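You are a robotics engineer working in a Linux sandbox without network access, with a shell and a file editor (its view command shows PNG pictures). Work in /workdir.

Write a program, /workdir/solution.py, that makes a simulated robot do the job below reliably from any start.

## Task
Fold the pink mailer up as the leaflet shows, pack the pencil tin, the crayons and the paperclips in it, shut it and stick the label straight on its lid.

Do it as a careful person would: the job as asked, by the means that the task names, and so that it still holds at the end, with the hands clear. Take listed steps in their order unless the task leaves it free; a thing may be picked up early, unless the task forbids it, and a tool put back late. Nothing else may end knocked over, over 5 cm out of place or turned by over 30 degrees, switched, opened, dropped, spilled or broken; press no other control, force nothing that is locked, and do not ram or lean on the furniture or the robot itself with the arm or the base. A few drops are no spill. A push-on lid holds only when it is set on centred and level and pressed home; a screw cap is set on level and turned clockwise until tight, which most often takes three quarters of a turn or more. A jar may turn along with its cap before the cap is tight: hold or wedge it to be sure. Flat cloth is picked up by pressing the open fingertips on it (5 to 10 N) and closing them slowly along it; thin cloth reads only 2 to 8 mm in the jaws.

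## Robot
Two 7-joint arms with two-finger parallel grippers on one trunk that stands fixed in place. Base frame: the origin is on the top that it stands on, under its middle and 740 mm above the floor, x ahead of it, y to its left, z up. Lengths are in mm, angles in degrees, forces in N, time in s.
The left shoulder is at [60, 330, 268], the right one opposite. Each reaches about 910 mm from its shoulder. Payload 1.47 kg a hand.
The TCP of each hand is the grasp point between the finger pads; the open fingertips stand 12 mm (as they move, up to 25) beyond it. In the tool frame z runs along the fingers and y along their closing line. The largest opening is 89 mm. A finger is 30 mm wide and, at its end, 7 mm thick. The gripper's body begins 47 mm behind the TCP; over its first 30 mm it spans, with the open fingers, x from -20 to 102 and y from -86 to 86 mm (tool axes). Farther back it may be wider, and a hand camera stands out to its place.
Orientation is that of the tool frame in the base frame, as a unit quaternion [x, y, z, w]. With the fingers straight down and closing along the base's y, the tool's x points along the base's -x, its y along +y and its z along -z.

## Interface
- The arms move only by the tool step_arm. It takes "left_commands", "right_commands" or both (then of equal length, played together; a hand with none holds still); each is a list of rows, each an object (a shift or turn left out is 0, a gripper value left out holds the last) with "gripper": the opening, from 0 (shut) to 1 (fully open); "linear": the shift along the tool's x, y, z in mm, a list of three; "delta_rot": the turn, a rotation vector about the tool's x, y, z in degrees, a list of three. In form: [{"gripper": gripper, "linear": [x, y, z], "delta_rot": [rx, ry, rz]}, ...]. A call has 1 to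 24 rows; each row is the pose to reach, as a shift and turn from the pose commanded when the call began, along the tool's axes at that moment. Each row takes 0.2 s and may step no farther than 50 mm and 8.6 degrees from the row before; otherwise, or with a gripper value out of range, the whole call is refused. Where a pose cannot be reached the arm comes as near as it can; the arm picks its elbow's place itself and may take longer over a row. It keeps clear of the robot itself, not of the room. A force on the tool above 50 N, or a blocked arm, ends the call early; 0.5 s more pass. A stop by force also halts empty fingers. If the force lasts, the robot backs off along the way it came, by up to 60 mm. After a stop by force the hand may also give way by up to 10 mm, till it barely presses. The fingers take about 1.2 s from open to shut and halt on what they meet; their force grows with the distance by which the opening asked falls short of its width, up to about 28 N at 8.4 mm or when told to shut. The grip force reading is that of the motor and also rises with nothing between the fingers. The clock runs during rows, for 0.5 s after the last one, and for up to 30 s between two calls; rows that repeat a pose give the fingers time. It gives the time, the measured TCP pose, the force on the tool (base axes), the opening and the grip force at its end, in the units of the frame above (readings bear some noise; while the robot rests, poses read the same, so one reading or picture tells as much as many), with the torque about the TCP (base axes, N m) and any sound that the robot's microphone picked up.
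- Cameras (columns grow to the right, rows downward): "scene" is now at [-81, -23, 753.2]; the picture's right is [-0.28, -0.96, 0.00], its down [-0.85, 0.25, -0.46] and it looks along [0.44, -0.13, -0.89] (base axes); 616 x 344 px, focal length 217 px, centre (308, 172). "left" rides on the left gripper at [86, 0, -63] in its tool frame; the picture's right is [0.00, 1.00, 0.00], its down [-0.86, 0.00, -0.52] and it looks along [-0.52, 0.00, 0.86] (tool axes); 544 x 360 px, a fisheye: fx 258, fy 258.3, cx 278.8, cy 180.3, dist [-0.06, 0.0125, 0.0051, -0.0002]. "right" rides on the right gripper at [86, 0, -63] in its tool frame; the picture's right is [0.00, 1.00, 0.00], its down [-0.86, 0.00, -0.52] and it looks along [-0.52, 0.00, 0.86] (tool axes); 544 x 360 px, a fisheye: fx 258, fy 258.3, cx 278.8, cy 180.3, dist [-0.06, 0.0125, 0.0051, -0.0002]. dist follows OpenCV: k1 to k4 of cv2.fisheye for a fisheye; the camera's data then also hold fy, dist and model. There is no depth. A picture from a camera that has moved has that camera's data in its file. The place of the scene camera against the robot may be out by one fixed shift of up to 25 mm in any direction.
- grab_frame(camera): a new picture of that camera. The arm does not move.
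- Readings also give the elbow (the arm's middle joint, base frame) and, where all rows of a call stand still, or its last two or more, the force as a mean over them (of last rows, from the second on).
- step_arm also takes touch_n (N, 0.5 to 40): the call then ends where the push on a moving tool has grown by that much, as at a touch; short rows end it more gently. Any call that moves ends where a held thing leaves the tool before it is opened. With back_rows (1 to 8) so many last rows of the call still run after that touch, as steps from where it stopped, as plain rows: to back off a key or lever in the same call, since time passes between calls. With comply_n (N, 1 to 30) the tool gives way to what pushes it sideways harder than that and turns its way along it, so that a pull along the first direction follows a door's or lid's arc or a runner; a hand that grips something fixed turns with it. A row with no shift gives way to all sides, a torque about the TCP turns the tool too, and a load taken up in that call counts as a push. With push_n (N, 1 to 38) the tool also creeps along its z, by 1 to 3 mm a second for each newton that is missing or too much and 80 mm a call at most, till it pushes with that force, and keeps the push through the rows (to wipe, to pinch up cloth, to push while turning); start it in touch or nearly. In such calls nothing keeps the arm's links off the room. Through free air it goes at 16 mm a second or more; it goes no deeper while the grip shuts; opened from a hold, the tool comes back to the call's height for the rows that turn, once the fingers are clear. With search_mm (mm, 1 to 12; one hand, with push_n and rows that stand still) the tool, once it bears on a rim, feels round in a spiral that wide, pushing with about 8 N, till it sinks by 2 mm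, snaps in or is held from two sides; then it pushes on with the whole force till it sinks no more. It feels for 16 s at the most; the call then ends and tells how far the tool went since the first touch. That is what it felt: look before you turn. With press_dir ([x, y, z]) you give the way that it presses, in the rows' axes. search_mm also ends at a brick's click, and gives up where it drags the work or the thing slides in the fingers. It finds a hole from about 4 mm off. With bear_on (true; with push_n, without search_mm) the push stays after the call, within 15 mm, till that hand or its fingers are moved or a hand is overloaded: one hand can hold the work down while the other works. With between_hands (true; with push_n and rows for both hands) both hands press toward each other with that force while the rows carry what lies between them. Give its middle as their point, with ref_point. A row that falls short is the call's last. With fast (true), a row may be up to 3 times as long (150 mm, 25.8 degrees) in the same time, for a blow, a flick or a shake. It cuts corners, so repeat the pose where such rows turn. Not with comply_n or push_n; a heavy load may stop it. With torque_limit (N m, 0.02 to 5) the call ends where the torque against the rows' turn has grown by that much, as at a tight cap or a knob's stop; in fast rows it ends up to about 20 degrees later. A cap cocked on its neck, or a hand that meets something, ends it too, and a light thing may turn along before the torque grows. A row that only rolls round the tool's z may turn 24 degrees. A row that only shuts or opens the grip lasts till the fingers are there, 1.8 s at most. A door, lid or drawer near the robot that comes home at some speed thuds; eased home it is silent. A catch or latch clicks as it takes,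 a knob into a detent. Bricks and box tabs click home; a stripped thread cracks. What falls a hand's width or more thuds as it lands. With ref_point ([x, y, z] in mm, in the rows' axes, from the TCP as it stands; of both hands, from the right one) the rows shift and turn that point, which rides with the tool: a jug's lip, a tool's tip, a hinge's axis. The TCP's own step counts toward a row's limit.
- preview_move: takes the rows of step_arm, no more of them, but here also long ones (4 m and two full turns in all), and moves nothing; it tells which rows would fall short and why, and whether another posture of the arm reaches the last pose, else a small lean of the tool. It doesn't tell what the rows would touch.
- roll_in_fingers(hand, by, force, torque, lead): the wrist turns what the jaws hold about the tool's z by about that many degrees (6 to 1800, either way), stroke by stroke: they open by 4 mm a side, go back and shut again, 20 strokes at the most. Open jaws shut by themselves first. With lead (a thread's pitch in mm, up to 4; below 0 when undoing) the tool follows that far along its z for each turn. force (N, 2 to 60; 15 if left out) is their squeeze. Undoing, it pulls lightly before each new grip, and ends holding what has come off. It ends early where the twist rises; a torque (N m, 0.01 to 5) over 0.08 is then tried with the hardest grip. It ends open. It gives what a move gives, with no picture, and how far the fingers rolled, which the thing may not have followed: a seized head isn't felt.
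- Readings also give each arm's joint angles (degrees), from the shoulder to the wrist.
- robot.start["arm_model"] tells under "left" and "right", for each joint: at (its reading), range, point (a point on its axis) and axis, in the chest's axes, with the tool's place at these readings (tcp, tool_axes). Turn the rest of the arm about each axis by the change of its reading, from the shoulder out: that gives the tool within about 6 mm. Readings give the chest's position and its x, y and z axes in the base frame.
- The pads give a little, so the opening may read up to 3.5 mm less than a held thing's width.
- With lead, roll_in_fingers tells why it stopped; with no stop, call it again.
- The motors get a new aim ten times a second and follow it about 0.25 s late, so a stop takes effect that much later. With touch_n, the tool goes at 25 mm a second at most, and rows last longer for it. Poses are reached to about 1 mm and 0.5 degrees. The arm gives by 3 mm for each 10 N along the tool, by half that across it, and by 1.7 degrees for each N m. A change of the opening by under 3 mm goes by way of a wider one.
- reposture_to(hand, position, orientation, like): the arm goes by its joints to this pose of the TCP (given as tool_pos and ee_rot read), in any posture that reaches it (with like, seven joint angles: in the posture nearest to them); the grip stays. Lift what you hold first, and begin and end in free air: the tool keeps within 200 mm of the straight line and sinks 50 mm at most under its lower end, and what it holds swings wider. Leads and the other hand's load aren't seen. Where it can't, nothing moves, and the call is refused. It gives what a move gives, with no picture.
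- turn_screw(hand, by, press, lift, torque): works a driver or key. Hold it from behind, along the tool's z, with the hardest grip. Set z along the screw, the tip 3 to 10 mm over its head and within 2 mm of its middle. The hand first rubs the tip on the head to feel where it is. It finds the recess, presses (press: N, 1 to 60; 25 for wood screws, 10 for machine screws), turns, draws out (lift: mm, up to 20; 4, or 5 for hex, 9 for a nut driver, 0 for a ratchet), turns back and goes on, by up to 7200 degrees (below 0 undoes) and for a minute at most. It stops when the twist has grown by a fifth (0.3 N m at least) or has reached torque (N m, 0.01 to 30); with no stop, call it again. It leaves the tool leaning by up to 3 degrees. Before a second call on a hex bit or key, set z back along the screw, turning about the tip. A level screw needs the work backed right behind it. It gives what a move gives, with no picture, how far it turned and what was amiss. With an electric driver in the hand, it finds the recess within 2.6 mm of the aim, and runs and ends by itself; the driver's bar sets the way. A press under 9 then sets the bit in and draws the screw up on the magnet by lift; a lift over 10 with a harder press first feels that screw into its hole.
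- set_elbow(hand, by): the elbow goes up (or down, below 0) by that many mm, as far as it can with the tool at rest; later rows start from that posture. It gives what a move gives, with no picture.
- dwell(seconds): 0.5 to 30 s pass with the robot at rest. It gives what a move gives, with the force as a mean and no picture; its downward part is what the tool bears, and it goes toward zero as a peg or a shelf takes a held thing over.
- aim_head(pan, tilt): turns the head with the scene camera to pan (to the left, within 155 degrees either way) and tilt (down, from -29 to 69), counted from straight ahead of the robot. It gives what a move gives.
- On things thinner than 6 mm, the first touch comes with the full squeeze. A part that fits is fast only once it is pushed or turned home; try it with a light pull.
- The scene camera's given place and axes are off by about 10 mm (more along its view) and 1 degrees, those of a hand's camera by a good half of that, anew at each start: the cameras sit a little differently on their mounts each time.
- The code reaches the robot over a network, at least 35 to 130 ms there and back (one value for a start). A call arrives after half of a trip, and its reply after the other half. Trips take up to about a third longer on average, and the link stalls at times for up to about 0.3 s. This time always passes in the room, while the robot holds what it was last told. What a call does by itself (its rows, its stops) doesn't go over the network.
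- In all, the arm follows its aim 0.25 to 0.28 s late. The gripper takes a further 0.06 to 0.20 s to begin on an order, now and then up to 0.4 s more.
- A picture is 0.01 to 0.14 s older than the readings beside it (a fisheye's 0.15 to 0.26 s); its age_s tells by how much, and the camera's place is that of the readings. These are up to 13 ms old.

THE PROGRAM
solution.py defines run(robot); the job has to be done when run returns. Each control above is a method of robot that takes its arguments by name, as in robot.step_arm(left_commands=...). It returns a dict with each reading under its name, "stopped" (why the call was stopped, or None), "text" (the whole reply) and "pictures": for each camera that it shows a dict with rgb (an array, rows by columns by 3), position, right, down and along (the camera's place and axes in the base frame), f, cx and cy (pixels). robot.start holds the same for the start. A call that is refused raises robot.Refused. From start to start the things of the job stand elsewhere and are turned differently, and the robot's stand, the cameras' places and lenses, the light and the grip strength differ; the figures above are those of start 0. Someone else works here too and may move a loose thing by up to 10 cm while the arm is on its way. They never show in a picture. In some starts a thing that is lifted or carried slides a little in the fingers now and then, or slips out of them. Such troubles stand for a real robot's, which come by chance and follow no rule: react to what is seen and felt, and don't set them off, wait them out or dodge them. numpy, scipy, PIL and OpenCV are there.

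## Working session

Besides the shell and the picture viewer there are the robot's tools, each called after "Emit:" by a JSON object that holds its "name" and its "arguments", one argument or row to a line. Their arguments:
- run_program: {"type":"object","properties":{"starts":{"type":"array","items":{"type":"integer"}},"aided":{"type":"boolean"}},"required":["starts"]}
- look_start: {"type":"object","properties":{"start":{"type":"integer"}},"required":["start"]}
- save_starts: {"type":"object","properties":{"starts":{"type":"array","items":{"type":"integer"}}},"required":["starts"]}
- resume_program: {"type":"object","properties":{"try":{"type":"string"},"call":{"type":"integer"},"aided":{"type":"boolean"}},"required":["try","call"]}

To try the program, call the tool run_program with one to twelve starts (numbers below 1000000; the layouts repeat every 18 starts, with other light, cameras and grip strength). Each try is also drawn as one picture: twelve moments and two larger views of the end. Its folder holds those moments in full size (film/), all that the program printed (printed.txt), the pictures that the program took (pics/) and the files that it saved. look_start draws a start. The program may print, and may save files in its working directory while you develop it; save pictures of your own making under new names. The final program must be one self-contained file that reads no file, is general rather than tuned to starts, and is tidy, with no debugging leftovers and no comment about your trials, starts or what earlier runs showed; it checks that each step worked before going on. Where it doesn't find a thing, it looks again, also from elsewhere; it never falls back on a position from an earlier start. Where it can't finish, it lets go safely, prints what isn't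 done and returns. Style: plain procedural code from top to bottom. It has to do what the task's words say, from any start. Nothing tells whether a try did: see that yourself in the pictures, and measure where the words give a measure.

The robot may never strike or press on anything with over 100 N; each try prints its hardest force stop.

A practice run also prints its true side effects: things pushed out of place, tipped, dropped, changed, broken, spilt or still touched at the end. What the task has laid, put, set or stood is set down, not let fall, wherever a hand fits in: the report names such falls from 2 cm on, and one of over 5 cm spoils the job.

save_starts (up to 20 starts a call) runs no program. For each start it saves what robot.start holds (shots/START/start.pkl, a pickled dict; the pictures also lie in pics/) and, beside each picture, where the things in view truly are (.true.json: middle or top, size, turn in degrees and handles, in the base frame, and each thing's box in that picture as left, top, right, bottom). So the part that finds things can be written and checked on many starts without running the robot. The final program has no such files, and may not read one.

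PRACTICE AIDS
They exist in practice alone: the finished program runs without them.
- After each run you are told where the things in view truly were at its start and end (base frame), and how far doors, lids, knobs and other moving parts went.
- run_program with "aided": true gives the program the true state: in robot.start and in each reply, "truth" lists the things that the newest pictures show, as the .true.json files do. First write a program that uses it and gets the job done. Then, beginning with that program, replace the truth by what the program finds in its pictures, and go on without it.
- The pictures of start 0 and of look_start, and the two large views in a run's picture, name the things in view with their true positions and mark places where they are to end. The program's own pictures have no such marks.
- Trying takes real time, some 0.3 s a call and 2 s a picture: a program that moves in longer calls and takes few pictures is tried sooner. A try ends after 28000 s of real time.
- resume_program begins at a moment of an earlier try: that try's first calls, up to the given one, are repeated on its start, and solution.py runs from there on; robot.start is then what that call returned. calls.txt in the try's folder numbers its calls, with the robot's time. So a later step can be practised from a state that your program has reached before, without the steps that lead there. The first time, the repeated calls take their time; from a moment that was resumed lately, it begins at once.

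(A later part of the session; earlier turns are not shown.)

```bash
cd /workdir; cat dev/fake.py; cat dev/dbg.py
```

```text
import sys,pickle,numpy as np,os,time
sys.path.insert(0,'/workdir/dev'); from env import truth,S
os.makedirs(f'/tmp/fk{os.getpid()}',exist_ok=True); os.chdir(f'/tmp/fk{os.getpid()}')
from scipy.spatial.transform import Rotation
st=S.st; OUT=[]
def where():
    f=sys._getframe(2); n=[]
    while f and len(n)<2:
        if f.f_code.co_name not in('f','move','shift','travel','reposture','overbend','<genexpr>','let_up','grip','step_arm','reposture_to','tv','ob'): n.append(f.f_code.co_name+':'+str(f.f_lineno))
        f=f.f_back
    return n[0] if n[0].split(':')[0] not in('hold_down','see_mailer','park','reach_flap','take_front_wall') else n[0].split(':')[0]+'<'+n[1]
class Fake:
    class Refused(Exception): pass
    def __init__(s,n):
        s.start=pickle.load(open(f'/workdir/shots/{n}/start.pkl','rb')); s.r={k:v for k,v in s.start.items() if k not in('pictures','arm_model')}; s.low={}
    def put(s,h,T,q):
        d=T[:3,3]-s.r[h+'_tool_pos']; s.r=dict(s.r)
        if np.linalg.norm(d)>.01: s.r[h+'_contact_force']=(-14*d/np.linalg.norm(d)*(not where().startswith(('peel','lower_lid')))).tolist()
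        q,miss=S.inverse(h,T,np.array([q]),10)
        s.r[h+'_tool_pos']=T[:3,3].tolist(); s.r[h+'_ee_rot']=Rotation.from_matrix(T[:3,:3]).as_quat().tolist(); s.r[h+'_joint angles']=q[0].round(1).tolist()
        st.reading=s.r; b=S.limb_balls(h,q); w=where()
        for k,g in (('miss',25-5*miss[0]),('arm',S.room(b,[(S.pose((0,0,9000)),0,0)],S.OTHER[h])[0]),('robot',S.room((b[0][:,2:],b[1][2:]),S.robot_blocks())[0]),('feeder',S.room(b,[st.blocks['label']])[0] if 'label' in st.blocks and 'peel' not in w else 99)):
            if g<s.low.get((k,w,h[0]),12): s.low[k,w,h[0]]=round(g)
    def reposture_to(s,hand,position,orientation,like):
        for q in np.linspace(s.r[hand+'_joint angles'],like,7)[1:-1]:
            p,a=S.forward(hand,q[None])[:2]; s.put(hand,S.pose(p[0],a[0]),q)
            mb=S.mailer_blocks()
            if mb:
                g=S.room(S.limb_balls(hand,q[None]),mb)[0]; k=('box',(lambda:where())(),hand[0])
                if g<s.low.get(k,8): s.low[k]=round(g)
        s.put(hand,S.pose(position,Rotation.from_quat(orientation).as_matrix()),like); s.r['time']+=2.5; return s.r
    def step_arm(s,**kw):
        s.r['heard']='click'*('push_n' in kw)
        for h in S.HANDS:
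            if h+'_commands' in kw:
                T0=S.pose(s.r[h+'_tool_pos'],Rotation.from_quat(s.r[h+'_ee_rot']).as_matrix()); last=None
                for c in kw[h+'_commands']:
                    s.r[h+'_width']=max(48 if (lambda:where())().startswith(('take:',)) or s.r[h+'_width']==48 and c['gripper']==0 else 3,c['gripper']*89); s.r['time']+=.2
                    if c!=last: s.put(h,T0@S.pose(c['linear'],S.spin(c['delta_rot'])),s.r[h+'_joint angles'])
                    last=c
                if 'push_n' in kw: s.r[h+'_contact_force']=[0,0,kw['push_n']]
        s.r['time']+=.6
        return s.r
    def dwell(s,seconds): s.r['time']+=seconds; return s.r
    def aim_head(s,**k): return s.r
_tv=S.travel
def tv(hand,path,load=20.):
    q,m=S.rate_postures(hand,path,load/500)
    if m[0]<18 or (q[0,5]<0 and abs(q[0,4])>90): OUT.append(f"{(lambda:where())()}{hand[0].upper()}={m[0]:.0f}{'f'*int(q[0,5]<0)}")
    if os.environ.get('V') and os.environ['V'] in (lambda:where())(): OUT.append(f"\n{n}  {hand[0]} {path[0][0][:3,3].round()} cam{S.heading(path[0][0][:,0]):.0f} lean{np.degrees(np.arccos(-path[0][0][2,2])):.0f} {q[0].round()} m{m[0]:.0f}".replace('.','').replace('  ',' '))
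    return _tv(hand,path,load)
S.travel=tv; S.D=lambda t:OUT.append(t) if t.startswith(('choose','plan_p')) else None; S.look=lambda *c:[0]*len(c); S.FIT+= [1]
S.fit_outline=lambda v,m,g,*a:(S.FIT.append(1),(np.array(g),1))[1]
def spot(name,views,calibrate=False):
    if name in PEND:
        PEND[name][0]-=1
        if not PEND[name][0]: T[name]['centre']=PEND.pop(name)[1]; st.blocks[name]=0
    t=T['pink mailer' if name=='mailer' else name]; F=S.flat_pose(*t['centre'][:2],t['yaw'])
    if name=='mailer': st.mailer=F; return True
    if name in st.places and name not in st.blocks: F=st.mailer
    c=np.vstack(sum(S.FEEDER.values(),[]) if name=='label' else S.cuboid(*S.GOODS[name][1])); st.places[name]=F; st.blocks[name]=F@S.pose((c.max(0)+c.min(0))/2),np.ptp(c,axis=0)/2,0
    return True
_w=S.plan_grasp; PEND={}
def wic(name,*a):
    r=_w(name,*a)
    OUT.append(f'{name[:3]}:{r[0][0]}lean{np.degrees(np.arccos(-r[1][2,2])):.0f}cam{S.heading((st.places[name]@r[1])[:,0]):.0f}')
    if r[4]: PEND[name]=[2,(r[3]@np.linalg.inv(r[1]))[:3,3]]; OUT.append(f'ASIDE{name[:3]}{r[0][0]}{PEND[name][1][:2].round()}')
    return r
S.plan_grasp=wic
S.pink_cover=lambda *a:0; S.is_packed=lambda *a:True; S.spot=spot; _ob=S.overbend; CN=[0]
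def ob(*a):
    _ob(*a); f=sys._getframe(1); return np.array([0,-f.f_locals.get('end',1),0.])
S.overbend=ob; _th=S.tip_height; S.tip_height=lambda h:min(_th(h),75)
if __name__=='__main__':
    for n in map(int,sys.argv[1:]):
        T=truth(n); OUT.clear(); e={8:378,16:378,15:640}.get(n,426); S.find_table=lambda v:np.array([[1,0,-e],[-1,0,-250.]])
        for k,d in (('pencil tin',(250,-650)),('crayons',(60,-620)),('paperclips',(350,-520))):
            if k not in T: T[k]=dict(centre=d,yaw=0); OUT.append('?'+k)
        open('out.txt','w'); r=Fake(n); so=sys.stdout; sys.stdout=open('/dev/null','w'); S.run(r); sys.stdout=so; print(n,' '.join(OUT),'|',' '.join(f'{k[0]}@{k[1]}{k[2].upper()}={v}' for k,v in r.low.items()),'|',' '.join(l.strip() for l in open('out.txt') if 'EXTRA' not in l and 'is folded' not in l)[-200:],flush=True)

# ================================================================ DEV ONLY
import pickle, builtins, time as _time, traceback
LOG=[]; TR={}; SHOWN={}
def P(*a):
    with open('out.txt','a') as f: builtins.print(*a,file=f)
class Spy:
    def __init__(s,r):
        s.r=r; s.start=dict(r.start); s.Refused=r.Refused; s.n=0; s.shots=[]; s.t=r.start.get('time',0)
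        s.start.setdefault('arm_model',MODEL); s.seen(s.start)
    def seen(s,r):
        s.t=r.get('time',s.t)
        for t in r.get('truth',[]): TR[t['name'].replace('pink mailer ','')]=dict(t,t=s.t)
    def __getattr__(s,name):
        def f(**kw):
            try: r=getattr(s.r,name)(**kw)
            except s.r.Refused as e:
                s.n+=1; P(f'  #{s.n} REFUSED',name,str(e)[:150],np.round(kw.get('position',0)),np.round(kw.get('like',0))); raise
            s.n+=1; s.seen(r)
            if name=='grab_frame': s.shots.append(r['pictures'][kw['camera']])
            LOG.append((s.n,name,kw,{k:v for k,v in r.items() if k not in('pictures','text')}))
            ex={k:v for k,v in r.items() if not k.startswith(('left_','right_','chest','head','left joints','right joints','stopped','stops so')) and k not in('text','time','truth','pictures','taken')}
            if ex: P(f'  #{s.n} EXTRA',str(ex)[:250])
            if r.get('stopped') and 'as was asked' not in r['stopped']: P(f'  #{s.n} STOP',r['stopped'][:130])
            if name=='reposture_to':
                d=np.array(r[kw['hand']+'_joint angles'])-kw['like']
                if abs(d).max()>15: P(f'  #{s.n} posture',kw['hand'],np.round(kw['like']),'got',r[kw['hand']+'_joint angles'])
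            return r
        return f
MODEL= {'left': {'at': [41.91, 4.95, 7.93, 95.48, -0.69, 79.62, -130.06], 'range': [[-175.0, 175.0], [-116.0, 118.0], [-175.0, 175.0], [-3.0, 181.0], [-175.0, 175.0], [-95.0, 178.0], [-175.0, 175.0]], 'point': [[60.0, 330.0, 0.0], [60.0, 330.0, 0.0], [78.8, 313.1, 291.9], [112.5, 273.1, 287.5], [339.1, 5.2, 302.0], [339.1, 5.2, 302.0], [388.0, -53.0, 205.0]], 'axis': [[0.0, 0.0, -1.0], [0.668, 0.7442, 0.0], [-0.0642, 0.0576, -0.9963], [0.7639, 0.6452, -0.0119], [-0.6331, 0.7528, 0.1802], [0.7654, 0.6436, 0.0], [0.0, 0.0, 1.0]], 'slides': [False, False, False, False, False, False, False], 'tcp': [388.0, -53.0, 55.2], 'tool_axes': [[-1.0, 0.0, 0.0], [0.0, 1.0, 0.0], [0.0, 0.0, -1.0]]}, 'right': {'at': [-89.46, -14.88, 0.58, 124.01, 0.15, 70.87, 91.05], 'range': [[-175.0, 175.0], [-116.0, 118.0], [-175.0, 175.0], [-3.0, 181.0], [-175.0, 175.0], [-95.0, 178.0], [-175.0, 175.0]], 'point': [[60.0, -330.0, 0.0], [60.0, -330.0, 0.0], [59.3, -254.8, 283.2], [60.3, -305.5, 296.7], [66.9, -654.4, 257.6], [66.9, -654.4, 257.6], [68.3, -730.4, 160.6]], 'axis': [[0.0, 0.0, 1.0], [1.0, 0.0095, 0.0], [-0.0024, 0.2567, 0.9665], [0.9998, 0.0193, -0.0026], [0.0173, -0.9446, -0.3278], [0.9998, 0.0184, 0.0], [0.0, 0.0, -1.0]], 'slides': [False, False, False, False, False, False, False], 'tcp': [68.3, -730.4, 10.8], 'tool_axes': [[-1.0, 0.0, 0.0], [0.0, 1.0, 0.0], [0.0, 0.0, -1.0]]}}
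FLAT={'pink mailer':(0,0),'front wall':(0,-64),'back wall':(0,64),'right outer wall':(108,0),'left outer wall':(-108,0)}
def true_frame():
    now=st.robot.t; A=[];B=[];w=0
    for n,uv in FLAT.items():
        if n in TR and TR[n]['t']==now:
            A.append(complex(*uv)); B.append(complex(*TR[n].get('pivot',TR[n]['centre'])[:2]))
            if 'axis' in TR[n]: w+=4000*complex(*TR[n]['axis'][:2])/(complex(*uv)/abs(complex(*uv))*-1j)
    if not A: return None
    A=np.array(A);B=np.array(B); w+=np.sum((B-B.mean())*np.conj(A-A.mean()))
    if TR['pink mailer']['t']==now: w+=3000*np.exp(1j*np.radians(TR['pink mailer']['yaw']))
    w/=abs(w); c=B.mean()-w*A.mean()
    return flat_pose(c.real,c.imag,np.degrees(np.angle(w)))
SH={'front wall':'F','back wall':'B','lid':'L','tuck flap':'T'}
for _s in('left','right'):
    for _n,_k in (('front ear','fe'),('back ear','be'),('outer wall','o'),('wall top','t'),('inner wall','i'),('lid wing','w')): SH[_s+' '+_n]=('+' if _s=='right' else '-')+_k
EV=[]; STATES={}; FIT=[]; VIEWS=[]; RESUME=None
def D(tag):
    now=st.robot.t; T=true_frame(); B=st.mailer; s=''; E=None
    if T is not None: E=np.linalg.inv(B)@T; E=(E[0,3],E[1,3],heading(E[:,0])); s="d(%.0f,%.0f,%.1f)"%E
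    m=TR.get('pink mailer')
    if m and m['t']==now and (m['tilt']>1 or m['centre'][2]>3): s+=f" z{m['centre'][2]:.0f} tilt{m['tilt']}"
    for n in ('lid','left back ear','right back ear'):
        if 'back wall' in TR and TR['back wall']['t']!=now and n in TR and TR[n]['t']==now:
            q=carry(np.linalg.inv(B if T is None else T),TR[n]['pivot']); TR['back wall']=dict(TR['back wall'],t=now+1e-9,now=heading((q[1]-64,q[2]-1.5))); break
    ch=[n for n in SH if n in TR and abs(TR[n]['now']-SHOWN.get(n,0))>2]
    a=' '.join(f"{SH[n]}{TR[n]['now']:.0f}" for n in ch); SHOWN.update({n:TR[n]['now'] for n in ch})
    f=' '.join(h[0].upper()+str((B[:3,:3].T@force(h)).round(1).tolist()).replace(' ','') for h in HANDS if np.linalg.norm(force(h))>(.4 if 'overb' in tag else 2))
    P(f"#{st.robot.n} {now:.0f}s {tag} {s} {a} {f}")
    EV.append(dict(n=st.robot.n,t=now,tag=tag,err=E,truth=dict(TR),mailer=B,folds=dict(st.folds),F={h:B[:3,:3].T@force(h) for h in HANDS}))
    STATES[st.robot.n]=pickle.dumps({k:v for k,v in vars(st).items() if k not in('robot','reading')})
    if m and m['centre'][2]<-10: raise Failed('fell')
def key(k): return k[0] if isinstance(k,str) else '-+'[k[1]>0]+k[0][0]
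def hook(name):
    g=globals()[name]
    def f(*a,**k):
        n0=len(FIT); r=g(*a,**k); x=' '.join(str(v)[:5] for v in a[:1] if isinstance(v,(str,int)))
        if isinstance(r,(bool,np.bool_)): x+=' ok' if r else ' NO'
        if name=='see_mailer': x+=f" q{FIT[-1]:.2f}{'!'*(len(FIT)-n0-1)} <"+' '.join(f'{key(n)}{v:.0f}' for n,v in st.folds.items() if n in a[1:])+'>'
        if name=='spot':
            x+=f' q{max(FIT[n0:]):.2f}'
            if r and a[0] in TR: t=TR[a[0]]; p=st.places[a[0]]; x+=' e(%.0f,%.0f,%.0f)'%(*(p[:2,3]-t['centre'][:2]),wrap(heading(p[:,0])-t['yaw'],360 if a[0]=='label' else 180))
        if name=='feel_edge': x+=' bite%.0f z%.1f'%(r[0],tip_height(a[0]))
        if name=='choose_workplace': x+=' %.0f,%.0f,%.0f'%(*r[-1][:2,3],heading(r[-1][:,0]))+' gap%.0f'%min(room((carry(p,np.vstack([np.linspace(f,np.roll(f,1,0),20).reshape(-1,3) for f in mailer_faces({'front':90})])+7*UP)[None],0),list(st.blocks.values()))[0] for p in r)
        if name=='see_label': x+=' q%.2f %s'%(FIT[-1],None if r is None else r.round(1))
        if name=='plan_peeling': x+=str(r)
        if name=='plan_grasp': x+=f' {r[0]} lean{np.degrees(np.arccos(-r[1][2,2])):.0f} {r[2]}'+(' ASIDE%.0f,%.0f'%tuple(r[3][:2,3]))*r[4]
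        if name in('pack','stick_label','peel_label'):
            t=TR.get(a[0] if a else 'label')
            if t: x+=f" at{carry(np.linalg.inv(st.mailer),t['centre']).round()} yaw{wrap(t['yaw']-heading(st.mailer[:,0])):.0f} tilt{t['tilt']}"
        D(name+' '+x); return r
    globals()[name]=f
for _n in 'spot see_mailer take_front_wall overbend feel_edge prise raise_front_wall choose_workplace move_to_workplace fold_ears raise_side right_lid roll_side pack crease_tuck_flap lower_lid press_lid_home plan_grasp plan_peeling see_label peel_label stick_label'.split(): hook(_n)
_fit=fit_outline
def fit_outline(*a,**k):
    r=_fit(*a,**k); FIT.append(r[1]); return r
_look=look
def look(*c):
    n=len(st.robot.shots); r=_look(*c)
    pickle.dump(dict(shots=st.robot.shots[n:],cams=c,reading={k:v for k,v in st.reading.items() if k not in('pictures','text')},truth=dict(TR),frame=true_frame(),st={k:v for k,v in vars(st).items() if k not in('robot','reading')}),open(f'look{st.robot.n:03d}.pkl','wb')); return r
_run=run
def run(robot):
    t0=_time.time(); robot=Spy(robot); bp=builtins.print
    globals()['print']=lambda *a:(bp(*a),P(*a))
    try:
        if RESUME:
            vars(st).update(pickle.loads(RESUME)); st.robot=robot; wait(0.5); resumed()
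        else: _run(robot)
    except Exception: P(traceback.format_exc()[-900:])
    P('end',round(robot.t),'real',round(_time.time()-t0),'cpu',round(_time.process_time()))
    pickle.dump(LOG,open('log.pkl','wb')); pickle.dump((EV,STATES),open('ev.pkl','wb'))
```

```bash
cd /workdir; ./b core see job dbg; time ./f 6 11 | cut -c1-900
```

```text
23:48:58
6 choose_workplace 1 380,160,90 gap51 fold_ears:1191R=17 fold_ears:1191L=14 cra:llean12cam87 pap:llean12cam26 pen:llean2cam114  | | end 724
11 choose_workplace 1 380,160,90 gap26 reach_flap<raise_front_wall:1103L=18 fold_ears:1191R=17 fold_ears:1191L=14 cra:llean12cam85 pap:llean12cam124 pen:llean12cam49  | | end 719
real	0m33.980s
user	1m3.525s
sys	0m0.248s
```

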